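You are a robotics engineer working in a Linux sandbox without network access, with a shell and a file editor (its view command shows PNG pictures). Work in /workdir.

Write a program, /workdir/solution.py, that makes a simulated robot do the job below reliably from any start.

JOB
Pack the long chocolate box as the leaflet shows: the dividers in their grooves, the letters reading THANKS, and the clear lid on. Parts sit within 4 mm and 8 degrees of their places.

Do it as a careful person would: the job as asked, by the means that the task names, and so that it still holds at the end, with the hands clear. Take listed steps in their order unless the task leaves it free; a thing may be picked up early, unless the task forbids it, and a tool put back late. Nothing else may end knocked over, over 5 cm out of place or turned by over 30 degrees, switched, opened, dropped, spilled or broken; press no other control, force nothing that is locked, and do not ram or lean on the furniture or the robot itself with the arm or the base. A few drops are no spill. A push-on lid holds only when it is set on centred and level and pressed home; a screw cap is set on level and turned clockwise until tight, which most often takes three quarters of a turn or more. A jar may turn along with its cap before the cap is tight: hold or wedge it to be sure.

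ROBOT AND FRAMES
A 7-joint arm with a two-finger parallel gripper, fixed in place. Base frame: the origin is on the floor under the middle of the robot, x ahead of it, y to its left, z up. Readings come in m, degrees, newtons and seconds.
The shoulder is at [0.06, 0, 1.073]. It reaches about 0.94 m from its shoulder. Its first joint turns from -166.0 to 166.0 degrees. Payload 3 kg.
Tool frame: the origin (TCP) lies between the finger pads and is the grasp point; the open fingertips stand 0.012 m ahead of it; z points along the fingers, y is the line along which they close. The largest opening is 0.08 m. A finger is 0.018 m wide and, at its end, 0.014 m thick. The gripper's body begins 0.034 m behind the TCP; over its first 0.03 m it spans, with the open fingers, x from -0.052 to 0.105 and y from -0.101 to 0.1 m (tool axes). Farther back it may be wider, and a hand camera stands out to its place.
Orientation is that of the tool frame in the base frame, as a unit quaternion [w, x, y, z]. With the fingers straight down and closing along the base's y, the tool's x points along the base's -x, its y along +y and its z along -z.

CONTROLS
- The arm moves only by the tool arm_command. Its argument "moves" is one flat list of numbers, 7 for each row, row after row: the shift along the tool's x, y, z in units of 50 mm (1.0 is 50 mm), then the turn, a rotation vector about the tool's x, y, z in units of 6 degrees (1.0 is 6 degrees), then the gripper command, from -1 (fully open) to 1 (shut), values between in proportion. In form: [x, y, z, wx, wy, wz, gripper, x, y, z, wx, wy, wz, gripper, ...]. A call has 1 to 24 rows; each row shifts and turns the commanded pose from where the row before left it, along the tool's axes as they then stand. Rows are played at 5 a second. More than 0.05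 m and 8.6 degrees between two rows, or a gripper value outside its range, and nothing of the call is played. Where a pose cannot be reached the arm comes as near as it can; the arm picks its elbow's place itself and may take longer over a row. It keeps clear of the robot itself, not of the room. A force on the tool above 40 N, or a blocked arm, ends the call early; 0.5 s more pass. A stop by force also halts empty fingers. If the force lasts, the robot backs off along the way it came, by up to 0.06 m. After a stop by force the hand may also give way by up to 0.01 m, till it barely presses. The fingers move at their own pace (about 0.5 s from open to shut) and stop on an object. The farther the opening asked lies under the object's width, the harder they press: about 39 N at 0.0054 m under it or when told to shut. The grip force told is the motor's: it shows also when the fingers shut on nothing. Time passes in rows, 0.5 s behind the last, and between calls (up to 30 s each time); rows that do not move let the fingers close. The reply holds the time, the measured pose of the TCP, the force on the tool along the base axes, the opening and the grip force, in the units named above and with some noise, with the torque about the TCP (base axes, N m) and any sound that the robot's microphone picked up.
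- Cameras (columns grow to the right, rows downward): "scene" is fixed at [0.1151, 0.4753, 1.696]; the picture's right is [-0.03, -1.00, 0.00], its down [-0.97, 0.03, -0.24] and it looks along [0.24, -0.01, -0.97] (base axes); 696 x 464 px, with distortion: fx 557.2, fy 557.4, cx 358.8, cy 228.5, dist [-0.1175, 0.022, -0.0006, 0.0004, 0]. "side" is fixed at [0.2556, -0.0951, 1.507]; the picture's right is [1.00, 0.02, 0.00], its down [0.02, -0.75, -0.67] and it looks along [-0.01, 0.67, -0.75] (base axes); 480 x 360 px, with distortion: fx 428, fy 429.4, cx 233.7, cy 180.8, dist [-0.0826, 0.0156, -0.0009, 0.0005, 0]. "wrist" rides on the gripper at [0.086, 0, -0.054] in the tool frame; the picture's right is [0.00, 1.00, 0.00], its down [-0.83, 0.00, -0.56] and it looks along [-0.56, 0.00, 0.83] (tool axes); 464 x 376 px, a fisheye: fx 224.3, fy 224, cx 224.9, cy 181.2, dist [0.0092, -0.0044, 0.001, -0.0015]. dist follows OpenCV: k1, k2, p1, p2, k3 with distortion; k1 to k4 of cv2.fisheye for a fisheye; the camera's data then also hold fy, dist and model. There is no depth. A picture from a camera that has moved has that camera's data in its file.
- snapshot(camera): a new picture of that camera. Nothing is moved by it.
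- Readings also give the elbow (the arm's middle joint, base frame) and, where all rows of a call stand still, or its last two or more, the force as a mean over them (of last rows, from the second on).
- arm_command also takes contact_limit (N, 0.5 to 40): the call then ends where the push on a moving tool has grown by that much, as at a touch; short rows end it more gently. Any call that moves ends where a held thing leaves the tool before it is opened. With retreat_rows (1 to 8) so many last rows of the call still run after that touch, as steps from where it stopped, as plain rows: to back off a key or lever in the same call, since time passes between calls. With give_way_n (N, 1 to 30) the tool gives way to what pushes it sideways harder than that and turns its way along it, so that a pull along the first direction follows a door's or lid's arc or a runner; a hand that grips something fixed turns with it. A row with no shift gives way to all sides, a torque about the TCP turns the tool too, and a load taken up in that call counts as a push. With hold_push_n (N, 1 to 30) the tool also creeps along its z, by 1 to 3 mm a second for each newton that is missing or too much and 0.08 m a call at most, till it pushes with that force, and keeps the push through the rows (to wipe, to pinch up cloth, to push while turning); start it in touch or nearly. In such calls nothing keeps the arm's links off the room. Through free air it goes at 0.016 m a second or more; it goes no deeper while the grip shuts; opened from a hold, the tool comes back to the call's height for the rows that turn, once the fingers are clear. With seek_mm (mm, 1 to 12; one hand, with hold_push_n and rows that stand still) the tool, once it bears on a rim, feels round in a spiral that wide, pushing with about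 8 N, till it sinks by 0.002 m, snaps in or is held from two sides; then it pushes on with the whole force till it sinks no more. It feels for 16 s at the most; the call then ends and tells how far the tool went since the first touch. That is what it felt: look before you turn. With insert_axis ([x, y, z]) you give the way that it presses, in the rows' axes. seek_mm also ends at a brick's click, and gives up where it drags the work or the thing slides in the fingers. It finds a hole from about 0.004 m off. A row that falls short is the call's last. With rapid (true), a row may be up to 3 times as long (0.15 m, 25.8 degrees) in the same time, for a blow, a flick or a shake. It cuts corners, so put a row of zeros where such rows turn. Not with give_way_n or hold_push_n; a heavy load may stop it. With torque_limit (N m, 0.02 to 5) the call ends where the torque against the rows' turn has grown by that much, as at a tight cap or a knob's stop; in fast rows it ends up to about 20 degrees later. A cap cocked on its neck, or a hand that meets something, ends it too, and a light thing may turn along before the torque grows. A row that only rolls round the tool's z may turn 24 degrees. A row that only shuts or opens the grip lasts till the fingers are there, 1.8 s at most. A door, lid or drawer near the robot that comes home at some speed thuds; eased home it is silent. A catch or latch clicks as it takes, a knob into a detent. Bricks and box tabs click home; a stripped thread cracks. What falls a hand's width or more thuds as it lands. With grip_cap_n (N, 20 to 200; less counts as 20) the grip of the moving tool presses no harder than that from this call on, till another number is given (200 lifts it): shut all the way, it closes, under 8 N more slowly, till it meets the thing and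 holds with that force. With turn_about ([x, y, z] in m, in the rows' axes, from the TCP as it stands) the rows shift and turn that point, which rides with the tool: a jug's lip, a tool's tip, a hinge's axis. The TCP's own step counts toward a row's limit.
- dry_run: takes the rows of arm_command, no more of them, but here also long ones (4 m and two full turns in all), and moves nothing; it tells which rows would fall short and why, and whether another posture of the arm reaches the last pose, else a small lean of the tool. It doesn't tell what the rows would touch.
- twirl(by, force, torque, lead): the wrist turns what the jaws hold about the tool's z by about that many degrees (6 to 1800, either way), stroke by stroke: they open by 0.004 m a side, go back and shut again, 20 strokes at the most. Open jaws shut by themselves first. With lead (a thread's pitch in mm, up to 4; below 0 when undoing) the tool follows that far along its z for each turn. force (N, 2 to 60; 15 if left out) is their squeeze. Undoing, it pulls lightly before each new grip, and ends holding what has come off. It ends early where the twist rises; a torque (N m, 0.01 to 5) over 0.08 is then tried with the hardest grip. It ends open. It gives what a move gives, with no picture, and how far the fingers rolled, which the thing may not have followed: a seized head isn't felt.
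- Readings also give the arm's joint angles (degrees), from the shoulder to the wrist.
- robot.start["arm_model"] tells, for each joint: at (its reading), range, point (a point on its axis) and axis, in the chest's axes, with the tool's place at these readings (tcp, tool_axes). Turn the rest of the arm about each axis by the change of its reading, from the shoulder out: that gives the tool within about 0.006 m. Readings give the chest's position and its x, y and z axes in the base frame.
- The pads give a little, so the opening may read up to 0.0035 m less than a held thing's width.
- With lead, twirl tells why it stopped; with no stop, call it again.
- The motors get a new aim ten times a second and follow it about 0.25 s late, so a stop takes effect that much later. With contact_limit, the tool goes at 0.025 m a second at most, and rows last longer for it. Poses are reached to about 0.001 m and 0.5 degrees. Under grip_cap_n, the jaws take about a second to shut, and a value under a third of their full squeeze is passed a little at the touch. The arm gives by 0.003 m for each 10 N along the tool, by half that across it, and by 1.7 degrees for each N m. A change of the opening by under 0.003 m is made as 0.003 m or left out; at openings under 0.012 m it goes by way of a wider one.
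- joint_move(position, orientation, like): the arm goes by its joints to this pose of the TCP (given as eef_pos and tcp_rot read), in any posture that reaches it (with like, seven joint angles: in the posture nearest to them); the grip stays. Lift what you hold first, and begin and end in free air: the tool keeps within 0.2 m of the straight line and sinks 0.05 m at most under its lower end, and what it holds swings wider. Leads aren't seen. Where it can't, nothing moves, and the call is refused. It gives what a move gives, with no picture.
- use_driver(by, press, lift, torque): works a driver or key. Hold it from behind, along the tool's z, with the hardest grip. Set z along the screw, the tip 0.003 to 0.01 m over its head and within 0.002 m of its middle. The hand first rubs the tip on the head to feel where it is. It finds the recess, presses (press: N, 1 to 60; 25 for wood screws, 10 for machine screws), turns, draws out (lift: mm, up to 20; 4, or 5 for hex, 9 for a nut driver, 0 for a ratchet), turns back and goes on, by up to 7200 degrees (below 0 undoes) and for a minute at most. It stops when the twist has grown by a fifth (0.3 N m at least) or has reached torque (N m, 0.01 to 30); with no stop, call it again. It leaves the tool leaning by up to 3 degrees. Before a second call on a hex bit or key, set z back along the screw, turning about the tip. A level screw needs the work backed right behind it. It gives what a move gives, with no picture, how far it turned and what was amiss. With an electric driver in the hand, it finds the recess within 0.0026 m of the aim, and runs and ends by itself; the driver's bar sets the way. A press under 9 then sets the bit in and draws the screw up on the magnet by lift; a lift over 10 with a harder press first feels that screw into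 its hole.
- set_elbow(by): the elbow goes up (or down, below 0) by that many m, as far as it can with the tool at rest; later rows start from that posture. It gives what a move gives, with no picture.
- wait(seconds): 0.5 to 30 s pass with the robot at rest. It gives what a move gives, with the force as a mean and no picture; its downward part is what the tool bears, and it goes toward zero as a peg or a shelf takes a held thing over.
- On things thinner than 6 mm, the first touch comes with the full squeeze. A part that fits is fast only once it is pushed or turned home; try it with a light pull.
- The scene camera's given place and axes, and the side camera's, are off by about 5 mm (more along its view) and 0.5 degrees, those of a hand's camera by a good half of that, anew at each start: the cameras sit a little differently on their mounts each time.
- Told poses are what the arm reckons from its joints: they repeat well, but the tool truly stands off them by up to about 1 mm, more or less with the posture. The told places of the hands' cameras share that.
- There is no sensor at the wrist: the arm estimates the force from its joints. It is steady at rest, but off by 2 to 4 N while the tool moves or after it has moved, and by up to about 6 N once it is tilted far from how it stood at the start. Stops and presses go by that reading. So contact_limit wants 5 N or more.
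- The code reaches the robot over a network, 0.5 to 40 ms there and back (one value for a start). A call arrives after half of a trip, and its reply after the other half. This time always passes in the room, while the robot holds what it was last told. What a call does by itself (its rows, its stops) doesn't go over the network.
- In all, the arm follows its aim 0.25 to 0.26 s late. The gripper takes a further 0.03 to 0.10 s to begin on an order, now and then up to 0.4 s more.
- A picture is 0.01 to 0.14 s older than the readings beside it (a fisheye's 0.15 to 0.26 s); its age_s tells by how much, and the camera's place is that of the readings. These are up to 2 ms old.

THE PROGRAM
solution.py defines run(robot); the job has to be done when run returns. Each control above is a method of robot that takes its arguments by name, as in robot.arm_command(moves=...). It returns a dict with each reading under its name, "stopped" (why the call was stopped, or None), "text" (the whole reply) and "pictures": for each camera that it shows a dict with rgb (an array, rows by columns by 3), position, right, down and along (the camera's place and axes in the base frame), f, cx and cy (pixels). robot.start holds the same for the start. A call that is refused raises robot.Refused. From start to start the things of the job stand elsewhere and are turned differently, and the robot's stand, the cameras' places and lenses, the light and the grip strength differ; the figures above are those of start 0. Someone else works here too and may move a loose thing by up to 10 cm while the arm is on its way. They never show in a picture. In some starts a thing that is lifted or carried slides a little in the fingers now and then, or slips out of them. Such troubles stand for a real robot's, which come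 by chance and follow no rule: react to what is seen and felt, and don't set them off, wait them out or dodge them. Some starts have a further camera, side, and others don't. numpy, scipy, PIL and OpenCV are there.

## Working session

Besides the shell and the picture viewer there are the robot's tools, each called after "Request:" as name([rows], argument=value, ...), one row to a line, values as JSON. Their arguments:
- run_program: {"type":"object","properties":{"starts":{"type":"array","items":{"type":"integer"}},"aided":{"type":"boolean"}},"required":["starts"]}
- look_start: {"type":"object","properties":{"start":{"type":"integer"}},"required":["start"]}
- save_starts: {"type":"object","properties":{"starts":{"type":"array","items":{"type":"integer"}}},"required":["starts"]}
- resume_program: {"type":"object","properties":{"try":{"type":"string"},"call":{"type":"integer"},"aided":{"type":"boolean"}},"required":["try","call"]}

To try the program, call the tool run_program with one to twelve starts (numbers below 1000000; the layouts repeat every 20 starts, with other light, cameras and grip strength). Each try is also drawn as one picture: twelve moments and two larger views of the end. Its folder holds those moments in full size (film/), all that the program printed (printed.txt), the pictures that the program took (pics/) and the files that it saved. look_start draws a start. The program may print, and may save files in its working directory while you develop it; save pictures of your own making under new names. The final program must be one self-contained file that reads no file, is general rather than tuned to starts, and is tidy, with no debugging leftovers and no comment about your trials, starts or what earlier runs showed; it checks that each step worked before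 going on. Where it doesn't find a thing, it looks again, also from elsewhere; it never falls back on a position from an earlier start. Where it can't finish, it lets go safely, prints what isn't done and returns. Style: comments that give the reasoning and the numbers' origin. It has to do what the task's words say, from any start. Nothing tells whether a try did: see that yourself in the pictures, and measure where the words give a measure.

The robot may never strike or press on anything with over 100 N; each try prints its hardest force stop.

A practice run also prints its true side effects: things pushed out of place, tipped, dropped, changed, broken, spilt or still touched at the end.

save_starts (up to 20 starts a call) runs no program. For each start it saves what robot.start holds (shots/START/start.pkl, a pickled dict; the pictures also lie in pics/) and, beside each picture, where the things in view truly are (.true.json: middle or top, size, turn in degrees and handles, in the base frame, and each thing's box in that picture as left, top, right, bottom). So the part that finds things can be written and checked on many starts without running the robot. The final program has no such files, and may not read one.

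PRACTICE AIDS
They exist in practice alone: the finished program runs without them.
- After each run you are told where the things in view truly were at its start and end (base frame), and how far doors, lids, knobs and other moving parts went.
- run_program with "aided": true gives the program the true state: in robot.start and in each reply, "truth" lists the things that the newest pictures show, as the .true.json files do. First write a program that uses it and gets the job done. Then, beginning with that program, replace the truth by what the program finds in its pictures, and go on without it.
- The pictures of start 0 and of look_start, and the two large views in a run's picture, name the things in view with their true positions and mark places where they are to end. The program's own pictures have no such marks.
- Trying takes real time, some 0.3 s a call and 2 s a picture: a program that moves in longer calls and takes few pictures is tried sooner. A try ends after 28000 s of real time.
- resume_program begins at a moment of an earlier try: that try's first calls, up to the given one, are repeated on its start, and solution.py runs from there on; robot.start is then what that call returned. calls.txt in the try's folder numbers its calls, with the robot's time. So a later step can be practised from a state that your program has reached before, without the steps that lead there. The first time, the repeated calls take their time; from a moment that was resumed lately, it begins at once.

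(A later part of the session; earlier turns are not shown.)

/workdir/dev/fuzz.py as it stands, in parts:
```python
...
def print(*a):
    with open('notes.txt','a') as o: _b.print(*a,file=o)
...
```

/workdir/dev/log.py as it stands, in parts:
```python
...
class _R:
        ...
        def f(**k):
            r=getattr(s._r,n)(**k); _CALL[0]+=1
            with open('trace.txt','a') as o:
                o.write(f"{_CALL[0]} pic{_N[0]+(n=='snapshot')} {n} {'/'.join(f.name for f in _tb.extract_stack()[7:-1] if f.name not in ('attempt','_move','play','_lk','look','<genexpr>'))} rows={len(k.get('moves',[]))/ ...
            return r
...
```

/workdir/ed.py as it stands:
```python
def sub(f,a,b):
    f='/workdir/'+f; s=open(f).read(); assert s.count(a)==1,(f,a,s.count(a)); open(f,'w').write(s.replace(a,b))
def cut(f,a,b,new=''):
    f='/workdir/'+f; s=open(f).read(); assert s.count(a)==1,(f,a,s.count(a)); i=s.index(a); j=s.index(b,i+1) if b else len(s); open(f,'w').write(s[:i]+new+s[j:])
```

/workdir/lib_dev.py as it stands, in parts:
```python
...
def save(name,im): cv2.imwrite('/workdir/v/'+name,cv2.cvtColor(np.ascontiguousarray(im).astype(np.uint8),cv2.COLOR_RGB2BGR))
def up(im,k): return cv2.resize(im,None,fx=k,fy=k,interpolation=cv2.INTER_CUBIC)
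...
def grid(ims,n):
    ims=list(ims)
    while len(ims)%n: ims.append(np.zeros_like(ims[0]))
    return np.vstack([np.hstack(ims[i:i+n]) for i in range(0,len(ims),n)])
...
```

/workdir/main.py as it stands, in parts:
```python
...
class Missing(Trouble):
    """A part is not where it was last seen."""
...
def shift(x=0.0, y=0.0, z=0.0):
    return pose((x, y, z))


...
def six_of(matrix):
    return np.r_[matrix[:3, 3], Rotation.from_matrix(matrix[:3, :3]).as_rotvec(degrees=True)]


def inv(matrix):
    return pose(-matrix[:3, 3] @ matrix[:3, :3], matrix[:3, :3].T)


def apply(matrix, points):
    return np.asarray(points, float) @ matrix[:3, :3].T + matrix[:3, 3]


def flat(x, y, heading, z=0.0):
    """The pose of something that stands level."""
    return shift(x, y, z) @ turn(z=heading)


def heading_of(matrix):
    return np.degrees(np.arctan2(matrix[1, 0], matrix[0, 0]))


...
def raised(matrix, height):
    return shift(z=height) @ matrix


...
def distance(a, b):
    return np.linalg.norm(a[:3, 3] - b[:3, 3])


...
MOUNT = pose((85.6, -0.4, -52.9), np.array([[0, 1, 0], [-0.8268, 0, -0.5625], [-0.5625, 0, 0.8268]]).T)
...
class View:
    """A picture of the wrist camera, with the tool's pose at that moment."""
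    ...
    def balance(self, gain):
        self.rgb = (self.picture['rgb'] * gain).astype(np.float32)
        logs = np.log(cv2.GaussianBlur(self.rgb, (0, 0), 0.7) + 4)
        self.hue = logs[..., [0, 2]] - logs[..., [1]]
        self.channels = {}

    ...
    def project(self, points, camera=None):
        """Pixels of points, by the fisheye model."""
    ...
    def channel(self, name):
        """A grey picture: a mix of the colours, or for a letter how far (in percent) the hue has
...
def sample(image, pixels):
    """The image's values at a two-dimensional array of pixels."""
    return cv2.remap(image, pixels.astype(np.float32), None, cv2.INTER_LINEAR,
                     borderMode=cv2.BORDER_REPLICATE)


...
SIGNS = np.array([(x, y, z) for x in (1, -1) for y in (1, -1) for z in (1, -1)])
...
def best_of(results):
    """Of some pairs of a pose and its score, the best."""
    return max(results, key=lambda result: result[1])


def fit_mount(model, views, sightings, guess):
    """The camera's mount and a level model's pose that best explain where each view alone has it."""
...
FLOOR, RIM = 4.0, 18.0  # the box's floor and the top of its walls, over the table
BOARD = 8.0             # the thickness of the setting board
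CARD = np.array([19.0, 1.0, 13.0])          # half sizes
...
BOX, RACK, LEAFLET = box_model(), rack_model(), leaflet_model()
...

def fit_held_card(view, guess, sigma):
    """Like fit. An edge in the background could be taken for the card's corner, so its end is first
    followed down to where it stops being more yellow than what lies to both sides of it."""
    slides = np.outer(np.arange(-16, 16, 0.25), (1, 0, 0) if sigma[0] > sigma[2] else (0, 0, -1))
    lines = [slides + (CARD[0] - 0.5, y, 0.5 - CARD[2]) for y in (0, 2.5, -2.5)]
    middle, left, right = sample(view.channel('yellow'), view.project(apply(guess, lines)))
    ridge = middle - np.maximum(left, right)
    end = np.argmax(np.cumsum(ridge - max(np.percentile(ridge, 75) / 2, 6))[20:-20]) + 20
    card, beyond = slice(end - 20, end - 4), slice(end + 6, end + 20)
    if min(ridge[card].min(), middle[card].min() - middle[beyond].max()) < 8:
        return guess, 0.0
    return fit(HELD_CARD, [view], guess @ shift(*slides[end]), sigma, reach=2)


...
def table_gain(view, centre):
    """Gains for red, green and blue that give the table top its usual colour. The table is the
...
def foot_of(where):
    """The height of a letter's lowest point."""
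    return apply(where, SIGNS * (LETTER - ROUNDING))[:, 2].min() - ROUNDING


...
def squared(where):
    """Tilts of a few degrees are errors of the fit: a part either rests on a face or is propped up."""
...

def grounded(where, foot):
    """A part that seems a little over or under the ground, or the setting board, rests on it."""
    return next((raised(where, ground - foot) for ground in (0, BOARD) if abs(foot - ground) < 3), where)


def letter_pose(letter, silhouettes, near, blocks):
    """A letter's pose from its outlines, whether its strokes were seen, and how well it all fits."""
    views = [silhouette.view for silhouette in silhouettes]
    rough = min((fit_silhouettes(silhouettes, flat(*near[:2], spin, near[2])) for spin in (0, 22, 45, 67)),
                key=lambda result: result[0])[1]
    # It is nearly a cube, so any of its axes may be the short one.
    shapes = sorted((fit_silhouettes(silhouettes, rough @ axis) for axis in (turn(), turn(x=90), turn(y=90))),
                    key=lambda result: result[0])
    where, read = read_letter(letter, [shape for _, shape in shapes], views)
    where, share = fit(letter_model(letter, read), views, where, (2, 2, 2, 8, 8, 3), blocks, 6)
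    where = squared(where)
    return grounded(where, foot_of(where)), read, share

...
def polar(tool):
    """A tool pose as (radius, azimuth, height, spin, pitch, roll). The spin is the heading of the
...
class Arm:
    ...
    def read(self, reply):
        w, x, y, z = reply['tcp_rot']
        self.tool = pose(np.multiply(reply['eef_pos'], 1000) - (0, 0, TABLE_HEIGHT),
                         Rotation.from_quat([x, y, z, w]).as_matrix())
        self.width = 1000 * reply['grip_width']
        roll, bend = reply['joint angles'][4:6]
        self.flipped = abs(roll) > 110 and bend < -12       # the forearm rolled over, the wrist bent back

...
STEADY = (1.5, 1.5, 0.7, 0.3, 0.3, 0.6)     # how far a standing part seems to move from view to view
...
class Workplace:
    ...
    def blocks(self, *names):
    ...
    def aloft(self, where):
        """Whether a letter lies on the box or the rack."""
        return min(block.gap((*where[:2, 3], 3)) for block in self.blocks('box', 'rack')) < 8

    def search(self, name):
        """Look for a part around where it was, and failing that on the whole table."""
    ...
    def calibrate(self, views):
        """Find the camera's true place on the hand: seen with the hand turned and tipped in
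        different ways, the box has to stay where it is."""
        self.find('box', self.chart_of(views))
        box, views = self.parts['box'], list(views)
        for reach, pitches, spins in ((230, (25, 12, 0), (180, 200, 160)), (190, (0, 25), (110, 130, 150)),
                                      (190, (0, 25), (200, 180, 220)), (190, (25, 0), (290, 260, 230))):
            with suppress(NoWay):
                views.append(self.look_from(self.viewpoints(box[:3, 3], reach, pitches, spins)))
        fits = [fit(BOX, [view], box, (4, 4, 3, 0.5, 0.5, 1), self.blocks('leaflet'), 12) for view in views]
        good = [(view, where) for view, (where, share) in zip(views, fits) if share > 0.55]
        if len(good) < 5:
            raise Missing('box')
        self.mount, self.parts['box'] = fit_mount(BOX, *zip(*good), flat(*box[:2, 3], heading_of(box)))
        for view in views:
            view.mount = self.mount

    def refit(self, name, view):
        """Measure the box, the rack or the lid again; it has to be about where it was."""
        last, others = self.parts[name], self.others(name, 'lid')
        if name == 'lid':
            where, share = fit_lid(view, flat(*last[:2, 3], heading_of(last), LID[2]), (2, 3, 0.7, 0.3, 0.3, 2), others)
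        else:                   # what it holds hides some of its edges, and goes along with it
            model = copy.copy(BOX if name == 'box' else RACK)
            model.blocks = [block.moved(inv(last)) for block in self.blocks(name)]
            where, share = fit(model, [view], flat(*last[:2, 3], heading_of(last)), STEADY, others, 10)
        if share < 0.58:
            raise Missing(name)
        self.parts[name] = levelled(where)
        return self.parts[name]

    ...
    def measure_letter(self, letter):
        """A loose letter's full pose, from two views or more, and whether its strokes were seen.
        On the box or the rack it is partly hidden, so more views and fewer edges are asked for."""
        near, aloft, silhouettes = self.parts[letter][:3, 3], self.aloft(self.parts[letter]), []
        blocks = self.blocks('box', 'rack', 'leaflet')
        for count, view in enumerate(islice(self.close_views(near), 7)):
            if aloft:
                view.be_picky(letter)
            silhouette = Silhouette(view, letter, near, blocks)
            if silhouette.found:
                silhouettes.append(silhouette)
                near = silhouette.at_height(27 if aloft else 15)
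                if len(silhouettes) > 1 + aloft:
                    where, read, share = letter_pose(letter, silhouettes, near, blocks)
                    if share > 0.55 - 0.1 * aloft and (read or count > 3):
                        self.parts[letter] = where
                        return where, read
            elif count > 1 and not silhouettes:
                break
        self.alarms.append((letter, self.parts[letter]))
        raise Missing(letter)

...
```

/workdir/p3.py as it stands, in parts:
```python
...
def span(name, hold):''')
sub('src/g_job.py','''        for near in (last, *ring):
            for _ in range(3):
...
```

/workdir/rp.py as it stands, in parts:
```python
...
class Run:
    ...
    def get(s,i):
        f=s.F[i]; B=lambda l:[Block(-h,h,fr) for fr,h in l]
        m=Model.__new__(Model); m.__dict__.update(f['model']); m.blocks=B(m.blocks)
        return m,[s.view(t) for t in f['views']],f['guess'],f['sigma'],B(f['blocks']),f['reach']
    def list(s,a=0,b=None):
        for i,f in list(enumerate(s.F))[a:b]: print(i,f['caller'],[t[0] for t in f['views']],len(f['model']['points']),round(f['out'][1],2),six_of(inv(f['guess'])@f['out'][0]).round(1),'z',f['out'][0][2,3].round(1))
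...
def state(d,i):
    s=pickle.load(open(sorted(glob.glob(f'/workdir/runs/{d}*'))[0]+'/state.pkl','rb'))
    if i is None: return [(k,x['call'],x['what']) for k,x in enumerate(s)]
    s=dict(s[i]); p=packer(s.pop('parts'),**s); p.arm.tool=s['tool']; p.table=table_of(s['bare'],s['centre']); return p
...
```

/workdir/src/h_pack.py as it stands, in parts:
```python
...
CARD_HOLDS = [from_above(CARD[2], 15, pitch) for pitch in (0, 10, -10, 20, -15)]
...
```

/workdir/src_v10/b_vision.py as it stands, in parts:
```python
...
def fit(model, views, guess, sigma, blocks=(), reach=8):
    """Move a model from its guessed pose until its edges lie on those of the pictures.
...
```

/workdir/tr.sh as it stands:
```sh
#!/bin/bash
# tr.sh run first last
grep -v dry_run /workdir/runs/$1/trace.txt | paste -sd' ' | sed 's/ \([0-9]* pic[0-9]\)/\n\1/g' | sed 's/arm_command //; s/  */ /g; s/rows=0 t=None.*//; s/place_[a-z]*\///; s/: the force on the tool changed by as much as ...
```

```bash
cd /workdir && cat > t.py <<'E'
from rp import *
import re
for d in sorted(glob.glob('runs/047_*')):
    d=d[5:]; r=Run(d); p=state(d,1)
    H=[f for f in r.F if 'fit_held_card' in f['caller']]
    n=len(re.findall(r'snapshot \S*place_divider/_fins/insert/look_over',open(r.d+'/trace.txt').read()))
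    print(d,six_of(inv(MOUNT)@p.mount).round(1),n,[(round(f['out'][1],1),*six_of(inv(f['guess'])@f['out'][0])[:3].round(1).tolist()) for f in H][:4])
r=Run('047_start209'); p=state('047_start209',1)
ims=[]
for k in (16,17,18,19,38,43):
    v=View(r.P[k-1],1.4,p.mount,1); v.balance(table_gain(v,v.tool[:2,3]))
    card=v.tool@inv(CARD_HOLDS[0]); c=v.project(apply(v.tool,[(10,0,18)]))[0]
    K=7; x0,y0=(c-(40,45)).astype(int); im=up(v.rgb[y0:y0+90,x0:x0+80].clip(0,255).astype(np.uint8),K).copy()
    for q in v.project(apply(card,SIGNS*CARD)): cv2.circle(im,tuple((((q-(x0,y0))+.5)*K).astype(int)),2,(255,0,0),-1)
    ims.append(im)
save('a.png',grid(ims,3))
E
python t.py
```

```text
047_start200 [-0.1  2.2  5.  -0.1  0.5  0.3] 5 [(np.float64(1.0), -0.0, 0.5, -0.2), (np.float64(1.0), -0.0, 0.5, -0.2), (np.float64(1.0), -0.1, 0.5, 0.0), (np.float64(1.0), -0.0, 0.5, -0.2)]
047_start201 [-0.4  0.7 -2.5 -0.1  0.  -0.1] 6 [(np.float64(1.0), -0.1, 0.3, 0.4), (np.float64(1.0), -0.1, 0.3, -0.1), (np.float64(0.6), -0.1, 0.2, 1.3), (np.float64(1.0), -0.1, 0.3, 0.3)]
047_start202 [ 3.8 -1.6  5.6 -0.   0.1  0.2] 6 [(np.float64(1.0), 0.0, -0.1, -0.1), (np.float64(1.0), 0.0, -0.1, -0.1), (np.float64(1.0), -0.0, -0.1, -0.0), (np.float64(1.0), 0.0, -0.0, 0.2)]
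047_start203 [ 0.3  0.4 -4.2  0.2  0.2  0.1] 6 [(np.float64(1.0), -0.1, 0.0, -0.1), (np.float64(1.0), -0.1, 0.0, 0.1), (np.float64(1.0), -0.1, 0.0, -0.0), (np.float64(1.0), -0.1, 0.0, -0.1)]
047_start206 [-0.8 -0.4  1.9 -0.2  0.2 -0. ] 5 [(np.float64(1.0), -0.1, 0.3, 0.1), (np.float64(1.0), -0.1, 0.3, -0.3), (np.float64(1.0), -0.1, 0.3, -0.1), (np.float64(1.0), -0.1, 0.3, -0.4)]
047_start209 [ 1.5 -1.4  1.6  0.3  0.  -0. ] 24 []
047_start210 [-1.8 -0.2  1.7 -0.   0.3 -0.2] 5 [(np.float64(1.0), -0.1, 0.0, -0.4), (np.float64(1.0), -0.1, -0.0, 0.2), (np.float64(1.0), -0.0, -0.0, -0.4), (np.float64(1.0), -0.1, 0.0, -0.2)]
047_start211 [-0.3  2.7 -2.8 -0.2  0.3 -0. ] 5 [(np.float64(1.0), -0.1, 0.3, 0.1), (np.float64(1.0), -0.1, 0.3, 0.3), (np.float64(1.0), -0.1, 0.3, 0.1), (np.float64(1.0), -0.1, 0.3, -0.1)]
```

View /workdir/v/a.png

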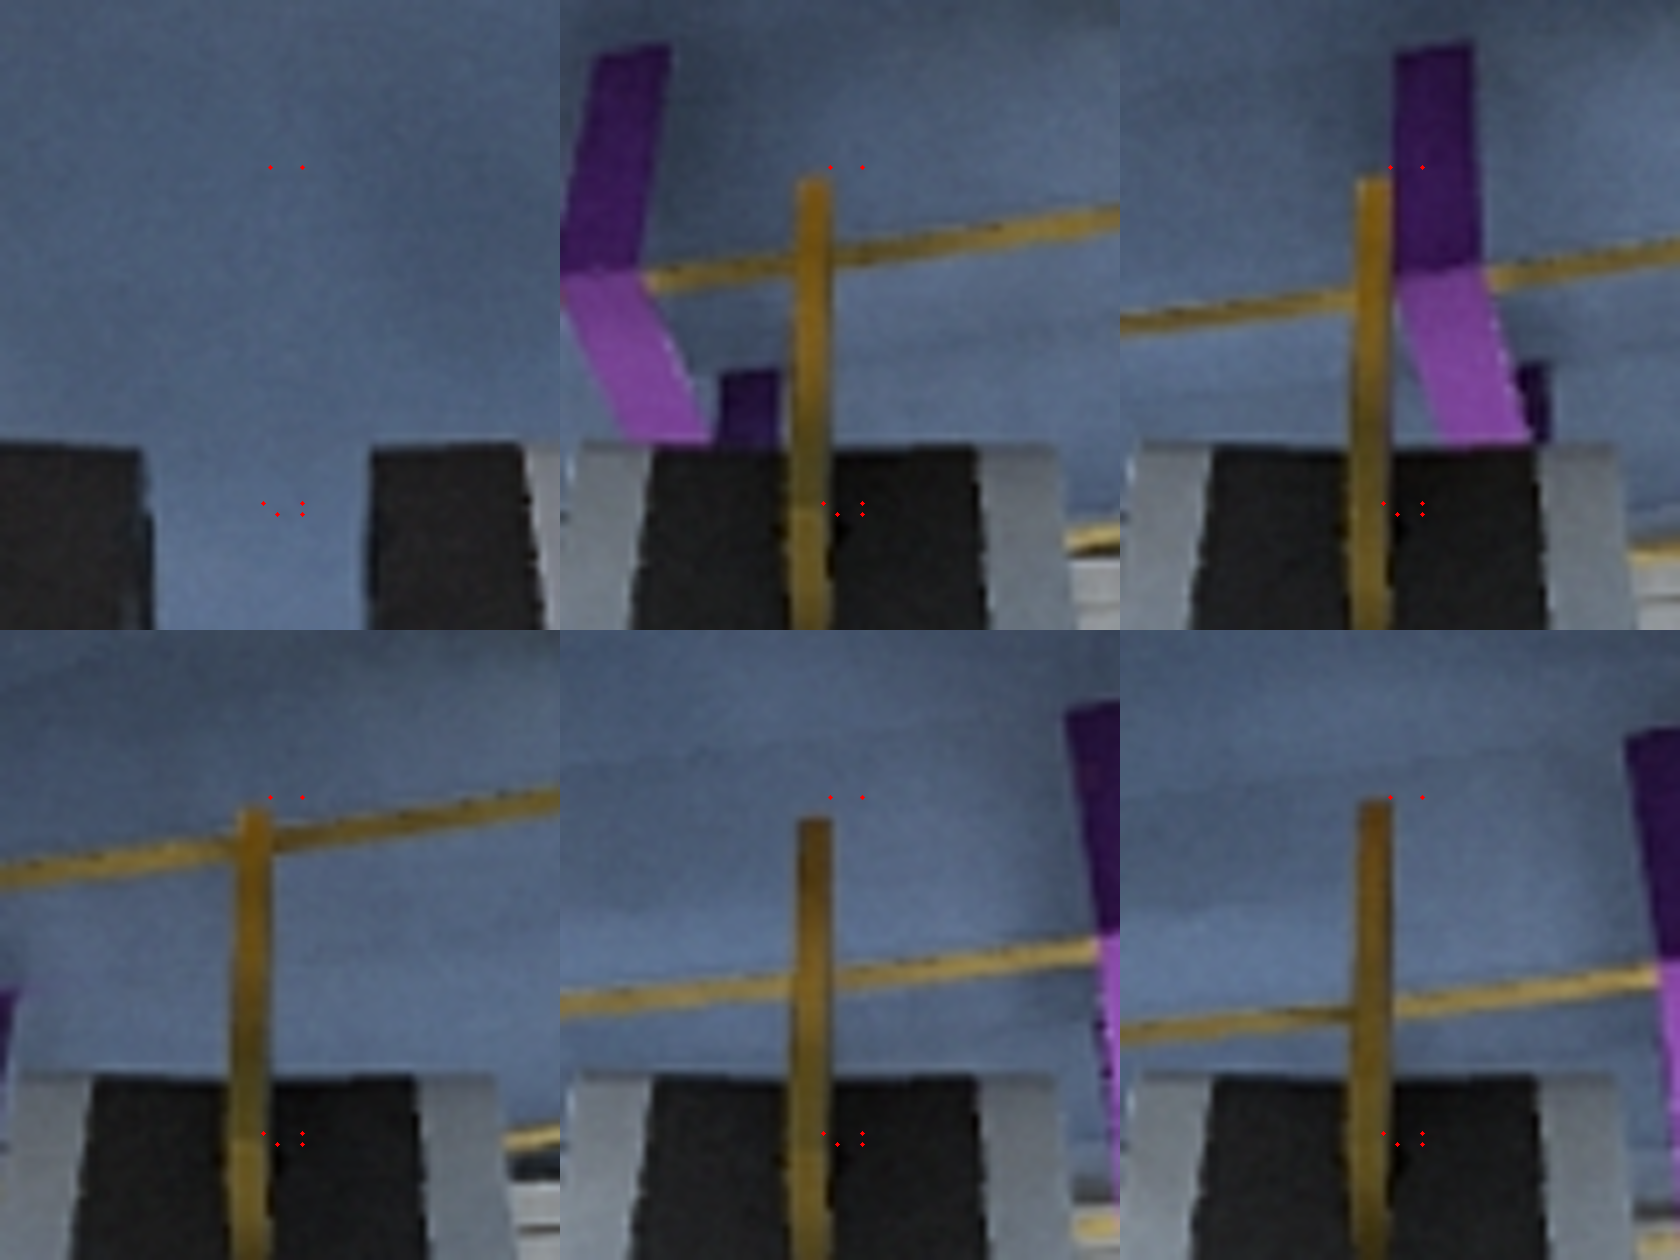

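```bash
cd /workdir && cat > t.py <<'E'
from rp import *
for d in ('047_start209','047_start200','047_start202'):
    r=Run(d); p=state(d,1)
    idx=[i for i,f in enumerate(r.F) if 'calibrate' in f['caller'] and len(f['views'])==1]
    for i in idx:
        m,vs,g,s,b,re=r.get(i); v=vs[0]; v.mount=p.mount
        w,sh=fit(m,[v],p.parts['box'],(3,3,.3,.1,.1,1),b,8)
        print(d,v.number,polar(v.tool).round(),round(r.F[i]['out'][1],2),round(sh,2),six_of(inv(p.parts['box'])@w).round(1))
E
python t.py; sed -n 30,110p src/b_vision.py
```

```text
047_start209 1 [516.  90. 310. 161.  15.  -0.] 0.85 0.85 [-0.3  0.2  0.   0.   0.  -0. ]
047_start209 2 [515.  71. 310. 180.  15.  -0.] 0.77 0.77 [ 0.1 -0.   0.1  0.  -0.   0. ]
047_start209 3 [515.  52. 310. 199.  15.  -0.] 0.87 0.86 [ 0.1 -0.1  0.   0.  -0.1  0. ]
047_start209 4 [613.  70. 142. 180.  25.   0.] 0.9 0.9 [-1.1  0.7  0.6  0.  -0.   0. ]
047_start209 5 [589.  72. 105. 108.  -0.  -0.] 0.91 0.9 [-0.5 -1.8  0.3 -0.   0.   0. ]
047_start209 6 [576.  70. 104. 201.   0.   0.] 0.88 0.87 [-1.8  1.4 -0.   0.  -0.   0. ]
047_start209 7 [587.  73. 103. 288.  25.  -0.] 0.75 0.97 [-4.9 -0.   0.6 -0.  -0.1 -0.1]
047_start200 1 [528.  78. 310. 162.  15.  -0.] 0.82 0.82 [-0.6 -0.3  0.   0.   0.  -0.2]
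047_start200 2 [528.  60. 310. 180.  15.   0.] 0.83 0.83 [1.1 0.9 0.1 0.  0.  0.2]
047_start200 3 [528.  42. 310. 198.  15.  -0.] 0.92 0.91 [-0.1 -0.6  0.2  0.   0.   0.2]
047_start200 4 [597.  63. 143. 180.  25.   0.] 0.94 0.94 [-0.1 -0.9  0.3 -0.   0.1  0.1]
047_start200 5 [572.  65. 105. 108.   0.  -0.] 0.88 0.87 [-0.4 -0.5  0.4  0.1  0.2  0.4]
047_start200 6 [559.  62. 105. 201.   0.   0.] 0.89 0.9 [-0.3  0.1  0.   0.   0.1  0.2]
047_start200 7 [570.  65. 103. 288.  25.   0.] 0.99 1.0 [-0.1 -0.5  0.2 -0.  -0.1  0. ]
047_start202 1 [507.  98. 309. 161.  15.  -0.] 0.86 0.86 [-0.7 -0.1  0.1 -0.  -0.  -0.1]
047_start202 2 [507.  78. 310. 180.  15.  -0.] 0.8 0.78 [-0.3 -0.5  0.  -0.   0.   0.1]
047_start202 3 [507.  59. 310. 199.  15.  -0.] 0.81 0.81 [ 0.  -0.5  0.  -0.   0.   0.1]
047_start202 4 [687.  90. 143. 180.  12.   0.] 0.9 0.9 [-0.1 -0.3 -0.1 -0.1  0.  -0.1]
047_start202 5 [695.  91. 104. 108.   0.  -0.] 0.88 0.88 [-0.3 -0.4 -0.1  0.   0.1  0.1]
047_start202 6 [682.  89. 105. 201.   0.   0.] 0.91 0.89 [-0.5 -0.2  0.7 -0.1 -0.  -0.2]
047_start202 7 [693.  91. 103. 288.  25.  -0.] 0.96 0.97 [-0.2 -0.3  0.  -0.  -0.1 -0.1]
    """A picture of the wrist camera, with the tool's pose at that moment."""

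    def __init__(self, picture, opening, mount, gain):
        axes = np.column_stack([picture[name] for name in ('right', 'down', 'along')])
        told = pose(np.multiply(picture['position'], 1000) - (0, 0, TABLE_HEIGHT),
                    Rotation.from_matrix(axes).as_matrix())
        self.tool = told @ inv(MOUNT)
        self.mount = mount
        self.picture = picture
        self.hand = [block.moved(self.tool) for block in hand_blocks(opening)]
        self.balance(gain)

    def balance(self, gain):
        self.rgb = (self.picture['rgb'] * gain).astype(np.float32)
        logs = np.log(cv2.GaussianBlur(self.rgb, (0, 0), 0.7) + 4)
        self.hue = logs[..., [0, 2]] - logs[..., [1]]
        self.channels = {}

    @property
    def camera(self):
        return self.tool @ self.mount

    def project(self, points, camera=None):
        """Pixels of points, by the fisheye model."""
        local = apply(inv(self.camera if camera is None else camera), points)
        off_axis = np.hypot(local[..., 0], local[..., 1]) + 1e-9
        angle = np.arctan2(off_axis, local[..., 2])
        lens = self.picture
        scale = angle * np.polyval([*lens['dist'][::-1], 1], angle ** 2) / off_axis
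        return local[..., :2] * scale[..., None] * (lens['f'], lens['fy']) + (lens['cx'], lens['cy'])

    def rays(self):
        """The direction that each pixel looks in."""
        lens, angles = self.picture, np.linspace(0, 1.5, 200)
        rows, columns = np.indices(self.rgb.shape[:2])
        plane = np.dstack([(columns - lens['cx']) / lens['f'], (rows - lens['cy']) / lens['fy']])
        radius = np.linalg.norm(plane, axis=-1, keepdims=True) + 1e-9
        angle = np.interp(radius, angles * np.polyval([*lens['dist'][::-1], 1], angles ** 2), angles)
        return np.dstack([plane / radius * np.sin(angle), np.cos(angle)]) @ self.camera[:3, :3].T

    def sees(self, points, blocks=()):
        """Which points are in the picture, and hidden neither by the hand nor by the blocks."""
        pixels = self.project(points)
        size = np.array(self.rgb.shape[1::-1])
        seen = ((pixels > 4) & (pixels < size - 5)).all(-1)
        seen &= np.linalg.norm(pixels - size / 2, axis=-1) < 225      # the lens's round field
        for block in [*self.hand, *blocks]:
            seen[seen] = ~block.hides(points[seen], self.camera[:3, 3])
        return seen

    def channel(self, name):
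        """A grey picture: a mix of the colours, or for a letter how far (in percent) the hue has
        gone from that of the table or board towards the letter's."""
        if name not in self.channels:
            if name in MIXES:
                image = self.rgb @ np.float32(MIXES[name])
            else:
                ways = [np.subtract(HUES[name], HUES[ground]) for ground in ('table', 'white')]
                offset = self.hue - HUES[name]
                image = 100 + 100 * np.min([offset @ way / (way @ way) for way in ways], 0)
                aside = np.min([np.abs(offset @ (way[1], -way[0])) / np.linalg.norm(way) for way in ways], 0)
                image = np.clip(image, -20, 110) * (1 - ramp(aside, 0.14, 0.3))
            self.channels[name] = image.astype(np.float32)
        return self.channels[name]

    def be_picky(self, letter):
        """On the box or the rack, H and K have to be told from gold and wood. By this measure of
        redness H has 0, gold 0.05 to 0.2, wood 0.15 to 0.23, and K 0.35."""
        redness = self.hue @ np.float32((1, 0.12))
        keep = dict(H=1 - ramp(redness, 0.03, 0.06), K=ramp(redness, 0.23, 0.29)).get(letter, 1)
        self.channels[letter] = self.channel(letter) * keep


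def ramp(values, low, high):
    return np.clip((values - low) / (high - low), 0, 1)


def sample(image, pixels):
    """The image's values at a two-dimensional array of pixels."""
    return cv2.remap(image, pixels.astype(np.float32), None, cv2.INTER_LINEAR,
                     borderMode=cv2.BORDER_REPLICATE)
```

```bash
cd /workdir && cat > t.py <<'E'
from ed import *
f='src/g_job.py'
cut(f,"        fits = [fit(BOX, [view], box, (4, 4, 3","    def refit(self, name, view):",'''        for _ in range(3):      # with a better mount, a view that was fitted to the wrong edges comes right
            fits = [fit_lengthwise(BOX, view, box, (4, 4, 3, 0.5, 0.5, 1), self.blocks('leaflet')) for view in views]
            good = [(view, where) for view, (where, share) in zip(views, fits) if share > 0.55]
            if len(good) < 5:
                raise Missing('box')
            mount, box = fit_mount(BOX, *zip(*good), flat(*box[:2, 3], heading_of(box)))
            for view in views:
                view.mount = mount
        self.mount, self.parts['box'] = mount, box

''')
sub(f,"fit(model, [view], flat(*last[:2, 3], heading_of(last)), STEADY, others, 10)","fit_lengthwise(model, view, flat(*last[:2, 3], heading_of(last)), STEADY, others)")
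sub(f,'''                        self.parts[letter] = where
                        return where, read
''','''                        self.parts[letter] = grounded(where, (FLOOR,) if self.aloft(where) else (0, BOARD))
                        return self.parts[letter], read
''')
f='src/e_letters.py'
cut(f,"def grounded(where, foot):","def letter_pose(",'''def grounded(where, grounds):
    """A letter that seems a little over or under one of these heights rests on it."""
    foot = foot_of(where)
    return next((raised(where, ground - foot) for ground in grounds if abs(foot - ground) < 3), where)


''')
sub(f,'''    where = squared(where)
    return grounded(where, foot_of(where)), read, share''','''    return squared(where), read, share''')
f='src/c_parts.py'
sub(f,"def fit_held_card(view, guess, sigma):",'''def fit_lengthwise(model, view, guess, sigma, blocks):
    """Like fit, from three starts along x: there, one edge of a groove could be taken for the other."""
    return best_of(fit(model, [view], guess @ shift(x), sigma, blocks, 10) for x in (0, 5, -5))


def fit_held_card(view, guess, sigma):''')
cut(f,"    lines = [slides + (CARD[0] - 0.5","    ridge = middle",'''    sides = np.arange(-5, 5.1, 0.5)
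    lines = sample(view.channel('yellow'),
                   view.project(apply(guess, [slides + (CARD[0] - 0.5, y, 0.5 - CARD[2]) for y in sides])))
    # The camera's mount may be off by 2 mm or so; the card shows best close to the fingers.
    ridges = lines[5:-5] - np.maximum(lines[:-10], lines[10:])
    side = np.argmax(ridges[:, 10:50].mean(1) * (1 - 0.1 * np.abs(sides[5:-5])))
    ridge, middle, slides = ridges[side], lines[side + 5], slides + (0, sides[side + 5], 0)
''')
sub(f,"    ridge = middle - np.maximum(left, right)\n","")
E
python t.py; cp main.py main_old.py; python build.py log; cat > t.py <<'E'
from rp import *
import re, main_old as O
for d in sorted(glob.glob('runs/03[567]_*')+glob.glob('runs/047_*')):
    d=d[5:]; r=Run(d)
    if len(r.P)<20: continue
    p=state(d,1)
    idx=[i for i,f in enumerate(r.F) if 'calibrate' in f['caller'] and len(f['views'])==1][-7:]
    G=[r.get(i) for i in idx]; views=[g[1][0] for g in G]; box=G[0][2]
    for _ in range(3):
        fits = [fit_lengthwise(BOX, view, box, (4, 4, 3, 0.5, 0.5, 1), G[0][4]) for view in views]
        good = [(view, where) for view, (where, share) in zip(views, fits) if share > 0.55]
        mount, box = fit_mount(BOX, *zip(*good), flat(*box[:2, 3], heading_of(box)))
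        for view in views: view.mount = mount
    k=int(re.search(r'pic(\d+) snapshot \S*place_divider\S*/insert/look_over',open(r.d+'/trace.txt').read())[1]); out=[]
    for m,F in ((p.mount,O.fit_held_card),(p.mount,fit_held_card),(mount,fit_held_card)):
        v=View(r.P[k],1.4,m,1); v.balance(table_gain(v,v.tool[:2,3])); v.hand=[]
        w,s,g=max(((*F(v,v.tool@inv(h),np.array([.6,.5,2.5,.2,0,.4])),v.tool@inv(h)) for h in CARD_HOLDS),key=lambda x:x[1]-.01*distance(x[0],x[2]))
        out.append((round(float(s),1),*six_of(inv(g)@w)[1:3].round(1).tolist()))
    print(d,six_of(inv(p.mount)@mount)[:3].round(1),out)
E
python t.py
```

```text
035_start0 [ 0.  -0.1 -0. ] [(1.0, 0.1, 1.2), (1.0, 0.1, 1.2), (1.0, 0.1, 1.1)]
035_start13 [-0. -0.  0.] [(1.0, -0.1, -0.1), (1.0, -0.1, -0.1), (1.0, -0.1, -0.1)]
035_start21 [-0. -0.  0.] [(1.0, -0.0, 0.4), (1.0, -0.0, 0.4), (1.0, -0.0, 0.4)]
035_start3 [-0. -0. -0.] [(1.0, 0.0, 1.5), (1.0, 0.0, 1.5), (1.0, 0.0, 1.5)]
035_start4 [-0. -0. -0.] [(1.0, 0.2, -0.1), (1.0, 0.2, -0.1), (1.0, 0.2, -0.0)]
035_start6 [-0.  0. -0.] [(1.0, 0.1, -0.1), (1.0, 0.1, -0.1), (1.0, 0.2, -0.1)]
035_start7 [-0.  0.  0.] [(1.0, 0.3, -0.4), (1.0, 0.3, -0.4), (1.0, 0.3, -0.4)]
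035_start8 [ 0.  0. -0.] [(1.0, -0.2, 0.1), (1.0, -0.2, 0.1), (1.0, -0.2, 0.1)]
036_start0 [-0.  -0.1 -0. ] [(1.0, 0.4, 1.2), (1.0, 0.4, 1.2), (1.0, 0.4, 1.2)]
036_start13 [-0. -0.  0.] [(1.0, -0.2, 0.7), (1.0, -0.2, 0.7), (1.0, -0.2, 0.7)]
036_start21 [-0. -0.  0.] [(1.0, -0.1, -0.3), (1.0, -0.1, -0.3), (1.0, -0.1, -0.3)]
036_start3 [-0. -0.  0.] [(1.0, -0.0, -0.1), (1.0, -0.0, -0.1), (1.0, -0.0, -0.1)]
036_start4 [-0. -0. -0.] [(1.0, 0.2, 0.0), (1.0, 0.2, 0.0), (1.0, 0.2, -0.0)]
036_start6 [ 0. -0.  0.] [(1.0, -0.0, -0.5), (1.0, -0.0, -0.5), (1.0, -0.0, -0.5)]
036_start7 [-0. -0. -0.] [(1.0, -0.2, 0.9), (1.0, -0.2, 0.9), (1.0, -0.2, 0.9)]
036_start8 [-0.  0. -0.] [(0.0, 0.0, 0.0), (0.0, 0.0, 0.0), (0.0, 0.0, 0.0)]
037_start1 [0. 0. 0.] [(1.0, -0.1, -0.7), (1.0, -0.1, -0.7), (1.0, -0.1, -0.7)]
037_start14 [-0. -0. -0.] [(1.0, 0.3, -0.5), (1.0, 0.3, -0.5), (1.0, 0.3, -0.4)]
037_start2 [ 0.  -0.  -0.1] [(1.0, 0.0, -0.9), (1.0, 0.0, -0.9), (1.0, 0.0, -0.9)]
037_start5 [-0. -0. -0.] [(1.0, -0.0, -0.5), (1.0, -0.0, -0.5), (1.0, -0.0, -0.5)]
037_start7 [-0.1 -0.  -0. ] [(1.0, 0.2, -0.5), (1.0, 0.2, -0.5), (1.0, 0.3, -0.5)]
037_start8 [-0. -0.  0.] [(0.0, 0.0, 0.0), (0.0, 0.0, 0.0), (0.0, 0.0, 0.0)]
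047_start200 [-0.  0.  0.] [(1.0, 0.5, 0.1), (1.0, 0.6, 0.1), (1.0, 0.6, 0.1)]
047_start201 [ 0. -0. -0.] [(1.0, 0.3, -0.5), (1.0, 0.3, -0.5), (1.0, 0.3, -0.5)]
047_start202 [0. 0. 0.] [(1.0, -0.1, 0.8), (1.0, -0.1, 0.8), (1.0, -0.1, 0.8)]
047_start203 [-0.  0. -0.] [(1.0, 0.0, -0.9), (1.0, 0.0, -0.9), (1.0, 0.0, -0.9)]
047_start206 [-0. -0.  0.] [(1.0, 0.3, -0.4), (1.0, 0.4, -0.4), (1.0, 0.3, -5.3)]
047_start209 [ 2.  -1.6  0.1] [(0.0, 0.0, 0.0), (0.0, 0.0, 0.0), (0.0, 0.0, 0.0)]
047_start210 [-0.  0. -0.] [(1.0, -0.0, -0.0), (1.0, -0.0, -0.0), (1.0, -0.0, -0.0)]
047_start211 [-0. -0. -0.] [(1.0, 0.3, -0.1), (1.0, 0.3, -0.1), (1.0, 0.3, -0.1)]
```

```bash
cd /workdir && cat > t.py <<'E'
from rp import *
import re
ims=[]
for d,dm in (('047_start209',(2,-1.6,.1)),('037_start8',(0,0,0))):
    r=Run(d); p=state(d,1)
    for k in list(map(int,re.findall(r'pic(\d+) snapshot \S*place_divider\S*/insert/look_over',open(r.d+'/trace.txt').read())))[:12]:
        out=[]
        for m in (p.mount,p.mount@shift(*dm)):
            v=View(r.P[k],1.4,m,1); v.balance(table_gain(v,v.tool[:2,3])); v.hand=[]
            w,s,g=max(((*fit_held_card(v,v.tool@inv(h),np.array([.6,.5,2.5,.2,0,.4])),v.tool@inv(h)) for h in CARD_HOLDS),key=lambda x:x[1]-.01*distance(x[0],x[2]))
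            out.append((round(float(s),1),*six_of(inv(g)@w)[1:3].round(1).tolist()))
        print(d,k,out)
        c=v.project(apply(v.tool,[(10,0,18)]))[0]; x0,y0=(c-(25,50)).astype(int); ims.append(up(v.rgb[y0:y0+90,x0:x0+50].clip(0,255).astype(np.uint8),3))
save('a.png',grid(ims,12))
E
python t.py
```

```text
047_start209 9 [(0.0, 0.0, 0.0), (0.0, 0.0, 0.0)]
047_start209 10 [(1.0, 2.0, 1.1), (1.0, -0.1, 0.8)]
047_start209 11 [(0.0, 0.0, 0.0), (0.0, 0.0, 0.0)]
047_start209 16 [(1.0, 1.9, 0.1), (1.0, -0.2, 0.1)]
047_start209 17 [(1.0, 1.9, 0.1), (1.0, -0.2, 0.1)]
047_start209 18 [(1.0, 1.9, 0.1), (1.0, -0.2, 0.2)]
047_start209 21 [(1.0, 1.9, -0.3), (1.0, -0.2, -0.1)]
047_start209 22 [(1.0, 1.9, -0.4), (1.0, -0.2, -0.2)]
047_start209 23 [(1.0, 1.9, -0.3), (1.0, -0.2, -0.1)]
047_start209 28 [(1.0, 1.9, 0.1), (1.0, -0.2, 0.2)]
047_start209 29 [(1.0, 1.9, 0.1), (1.0, -0.2, 0.1)]
047_start209 30 [(1.0, 1.9, 0.1), (1.0, -0.2, 0.2)]
037_start8 9 [(0.0, 0.0, 0.0), (0.0, 0.0, 0.0)]
037_start8 10 [(1.0, -0.3, 0.9), (1.0, -0.3, 0.9)]
037_start8 32 [(0.9, -0.2, -0.8), (0.9, -0.2, -0.8)]
037_start8 35 [(1.0, -0.2, -0.1), (1.0, -0.2, -0.1)]
037_start8 40 [(1.0, -0.3, -0.1), (1.0, -0.3, -0.1)]
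037_start8 62 [(1.0, -0.2, 1.4), (1.0, -0.2, 1.4)]
037_start8 96 [(1.0, -0.5, 0.8), (1.0, -0.5, 0.8)]
037_start8 99 [(1.0, -0.2, -0.5), (1.0, -0.2, -0.5)]
```

View /workdir/v/a.png

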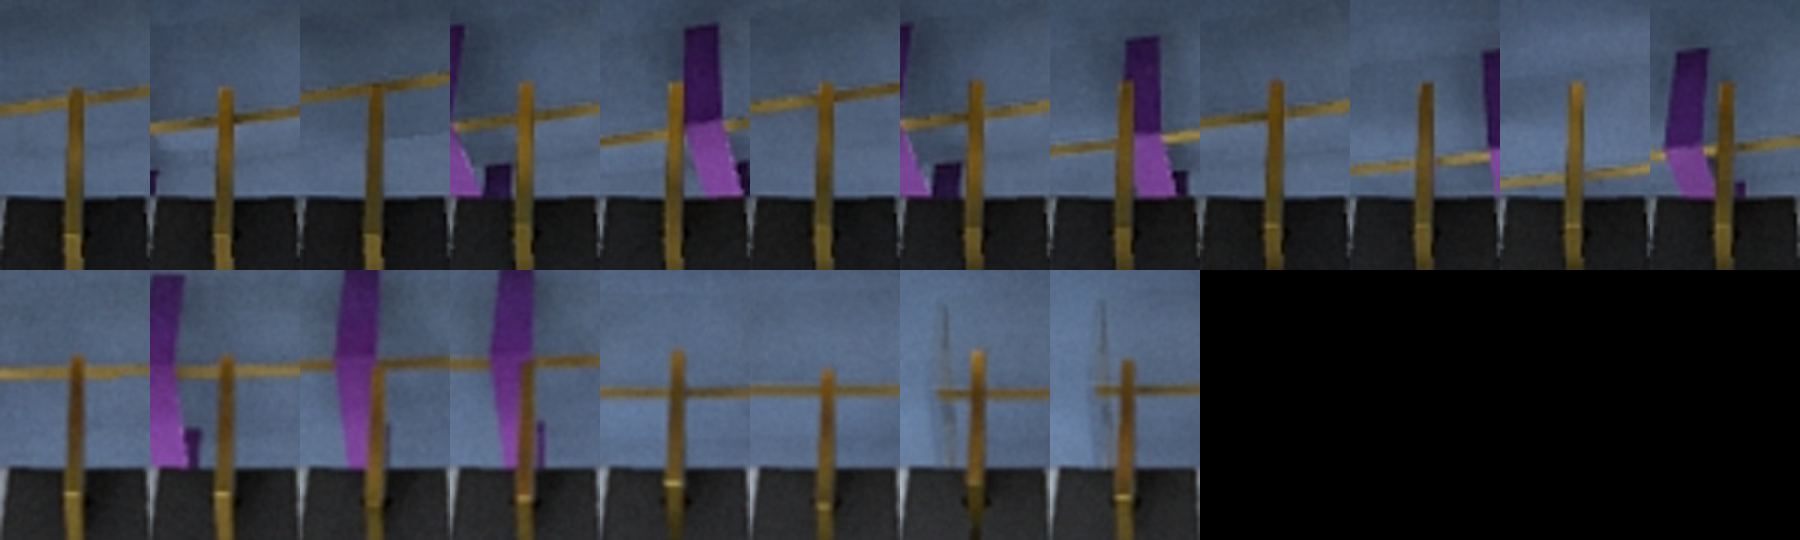

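```bash
cd /workdir && grep -c "taking turns" runs/03[0-7]_*/solution.py | awk -F'[_:]' '{print $1,$3}' | uniq; grep -A3 "divider=((" runs/034_start20*/solution.py -h | head -4; ./tr.sh 047_start202 109 117 | cut -c1-230;  ./tr.sh 047_start203 110 116 | cut -c1-230; cat > t.py <<'E'
from rp import *
ims=[]
for d in ('047_start202','047_start203'):
    r=Run(d)
    for i,f in enumerate(r.F):
        if 9<=f['views'][-1][0]<=30 and ('check_grip' in f['caller'] or 'insert' in f['caller'] or 'place_divider/refit' in f['caller']):
            print(i,f['caller'][-22:],f['views'][-1][0],round(f['out'][1],2),six_of(inv(f['guess'])@f['out'][0]).round(1))
    for k in (20,25):
        v=r.P[k]['rgb']; ims.append(up(v[150:300,150:300],4))
save('a.png',grid(ims,2))
E
python t.py
```

```text
runs/030 1
runs/031 1
runs/032 1
runs/033 1
runs/034 1
runs/035 1
runs/036 1
runs/037 1
109 pic24 snapshot _fat/_fins/insert/lo/g 
111 pic24 _fat/_fins/insert/_fplay/g rows=4 t=122.6 p=[0.0415, 0.6736, 0.7789] f=[0.5, -1.5, -2.2] w=0.0015 J5=[2.8, 28.3] miss [ 0.5 -0.3 -0.3 -0.2 0.1 0.1]
112 pic24 _fat/_fins/insert/_fplay/g rows=2 t=123.5 p=[0.0406, 0.674, 0.7706] f=[0.1, -0.9, -1.9] w=0.0015 J5=[2.5, 27.7] miss [-0.4 -0.1 0.2 -0.2 0.1 0.1]
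113 pic25 snapshot _fat/_fins/insert/g 
114 pic25 _fat/_fins/insert/_fplay/g rows=24 t=128.9 p=[0.0423, 0.6737, 0.7594] f=[-1.2, -0.6, 5.8] w=0.0015 J5=[-4.6, 36.2] 
115 pic25 _fat/_fins/insert/_fplay/g rows=4 t=130.2 p=[0.0424, 0.6748, 0.7578] f=[0.1, -2.5, -0.1] w=0.0015 J5=[-4.8, 37.0] stopped in row 4 TOUCH miss [ 0.5 -1.4 -9.2 -0.1 -0.2 0.2]
116 pic25 _fat/_fins/insert/lift/_fplay/g rows=4 t=131.6 p=[0.042, 0.6742, 0.7957] f=[-0.3, -0.2, -2.7] w=0.0015 J5=[-4.8, 39.8] miss [-0. 0.7 -0.7 -0.1 -0.1 0. ]
111 pic24 _fat/_fins/insert/_fplay/g rows=4 t=136.0 p=[0.3436, 0.1304, 0.7769] f=[-0.2, 2.3, 2.7] w=0.0016 J5=[11.7, 18.3] miss [ 0.2 0.4 0.6 -0.2 -0.1 -0.1]
112 pic24 _fat/_fins/insert/_fplay/g rows=2 t=136.9 p=[0.3437, 0.1302, 0.7696] f=[-0.8, 3.0, 2.7] w=0.0016 J5=[12.1, 16.9] miss [ 0.3 0.2 -0.1 -0.1 -0.1 -0.2]
113 pic25 snapshot _fat/_fins/insert/g 
114 pic25 _fat/_fins/insert/_fplay/g rows=24 t=142.2 p=[0.3459, 0.1303, 0.7567] f=[-0.4, 1.8, 1.1] w=0.0016 J5=[14.9, -0.1] stopped in row 23 TOUCH miss [-1.7 0.2 -9.6 -0.1 2.1 -0.1]
115 pic25 _fat/_fins/insert/lift/_fplay/g rows=4 t=143.5 p=[0.3457, 0.13, 0.7952] f=[0.2, 2.3, 1.2] w=0.0016 J5=[10.0, 7.8] miss [ 0.2 -0.3 -0.2 -0. 0.1 0. ]
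14 _fins/insert/refit 9 0.85 [-1.5 -1.1  0.5  0.  -0.1  0. ]
15 eck_grip/fit_held_card 9 1.0 [ 0.  -0.1 -0.1 -0.  -0.  -0. ]
16 _fins/insert/refit 10 0.86 [ 1.3  0.4 -0.1 -0.1 -0.2 -0.1]
17 pt/place_divider/refit 12 0.86 [ 0.2  0.5 -0.2  0.  -0.2  0.7]
19 _fins/insert/refit 14 0.85 [-0.3  0.6 -0.1 -0.  -0.1 -0.1]
20 eck_grip/fit_held_card 14 1.0 [ 0.  -0.1 -0.1  0.  -0.  -0. ]
21 _fins/insert/refit 15 0.87 [ 0.  -0.4 -0.1 -0.1 -0.1 -0. ]
22 pt/place_divider/refit 17 0.84 [ 0.9 -0.9 -0.6 -0.  -0.2 -0.9]
24 _fins/insert/refit 19 0.87 [-0.3  0.6 -0.5 -0.  -0.2 -0. ]
25 eck_grip/fit_held_card 19 1.0 [-0.  -0.1 -0.  -0.   0.  -0. ]
26 _fins/insert/refit 20 0.83 [-0.3  0.2 -0.3 -0.  -0.2 -0.1]
27 pt/place_divider/refit 22 0.85 [ 0.3 -2.1 -0.5 -0.  -0.3  0. ]
29 _fins/insert/refit 24 0.86 [-0.1  0.8 -0.8 -0.2 -0.2 -0. ]
30 eck_grip/fit_held_card 24 1.0 [ 0.  -0.   0.2  0.  -0.  -0. ]
31 _fins/insert/refit 25 0.9 [-0.4  0.1 -0.5 -0.1 -0.1 -0.1]
32 eck_grip/fit_held_card 26 1.0 [ 0.1 -0.1 -0.  -0.   0.  -0. ]
33 _fins/insert/refit 27 0.88 [ 0.4  3.6 -0.2 -0.3 -0.3  0.8]
34 eck_grip/fit_held_card 27 1.0 [-0.  -0.1  0.2  0.  -0.  -0. ]
35 _fins/insert/refit 28 0.91 [-0.8  0.5 -0.6 -0.  -0.1 -0.1]
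36 pt/place_divider/refit 30 0.83 [ 0.  -1.  -0.6  0.1 -0.1  0.5]
14 _fins/insert/refit 9 0.78 [-0.5  0.2 -0.5 -0.1 -0.1  0.1]
15 eck_grip/fit_held_card 9 1.0 [-0.1  0.  -0.1  0.   0.   0. ]
16 _fins/insert/refit 10 0.88 [-0.   0.3 -0.4  0.2  0.  -0.2]
17 pt/place_divider/refit 12 0.79 [-0.5 -0.1 -0.9 -0.2  0.  -0.5]
19 _fins/insert/refit 14 0.78 [ 0.6  0.2 -0.5 -0.3  0.   0.1]
20 eck_grip/fit_held_card 14 1.0 [-0.1  0.   0.1  0.   0.   0. ]
21 _fins/insert/refit 15 0.81 [ 0.6 -0.1 -0.5  0.1  0.1 -0.1]
22 pt/place_divider/refit 17 0.8 [-1.3 -0.3 -1.8 -0.2  0.2  0.8]
24 _fins/insert/refit 19 0.8 [ 0.7  0.6 -0.3 -0.1  0.2  0.1]
25 eck_grip/fit_held_card 19 1.0 [-0.1  0.  -0.   0.   0.   0. ]
26 _fins/insert/refit 20 0.91 [-0.  -0.4 -0.4  0.1  0.1 -0.1]
27 pt/place_divider/refit 22 0.74 [-0.5  1.1 -0.4 -0.2  0.2  0.1]
29 _fins/insert/refit 24 0.77 [ 0.6 -0.1 -0.3 -0.1  0.  -0.1]
30 eck_grip/fit_held_card 24 1.0 [-0.1  0.  -0.1  0.   0.   0. ]
31 _fins/insert/refit 25 0.87 [ 0.  -0.1 -0.2  0.2  0.1 -0. ]
32 eck_grip/fit_held_card 26 1.0 [ 0.3  0.  -0.   0.   0.   0. ]
33 _fins/insert/refit 27 0.82 [-0.1  3.8 -0.6 -0.3  0.2  1. ]
34 eck_grip/fit_held_card 27 1.0 [-0.1 -0.   0.1 -0.   0.  -0. ]
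35 _fins/insert/refit 28 0.84 [ 0.3  0.2 -0.4  0.1  0.2 -0. ]
36 pt/place_divider/refit 30 0.83 [-0.5  0.6 -0.1 -0.2  0.2  1. ]grep: runs/034_start20*/solution.py: No such file or directory
```

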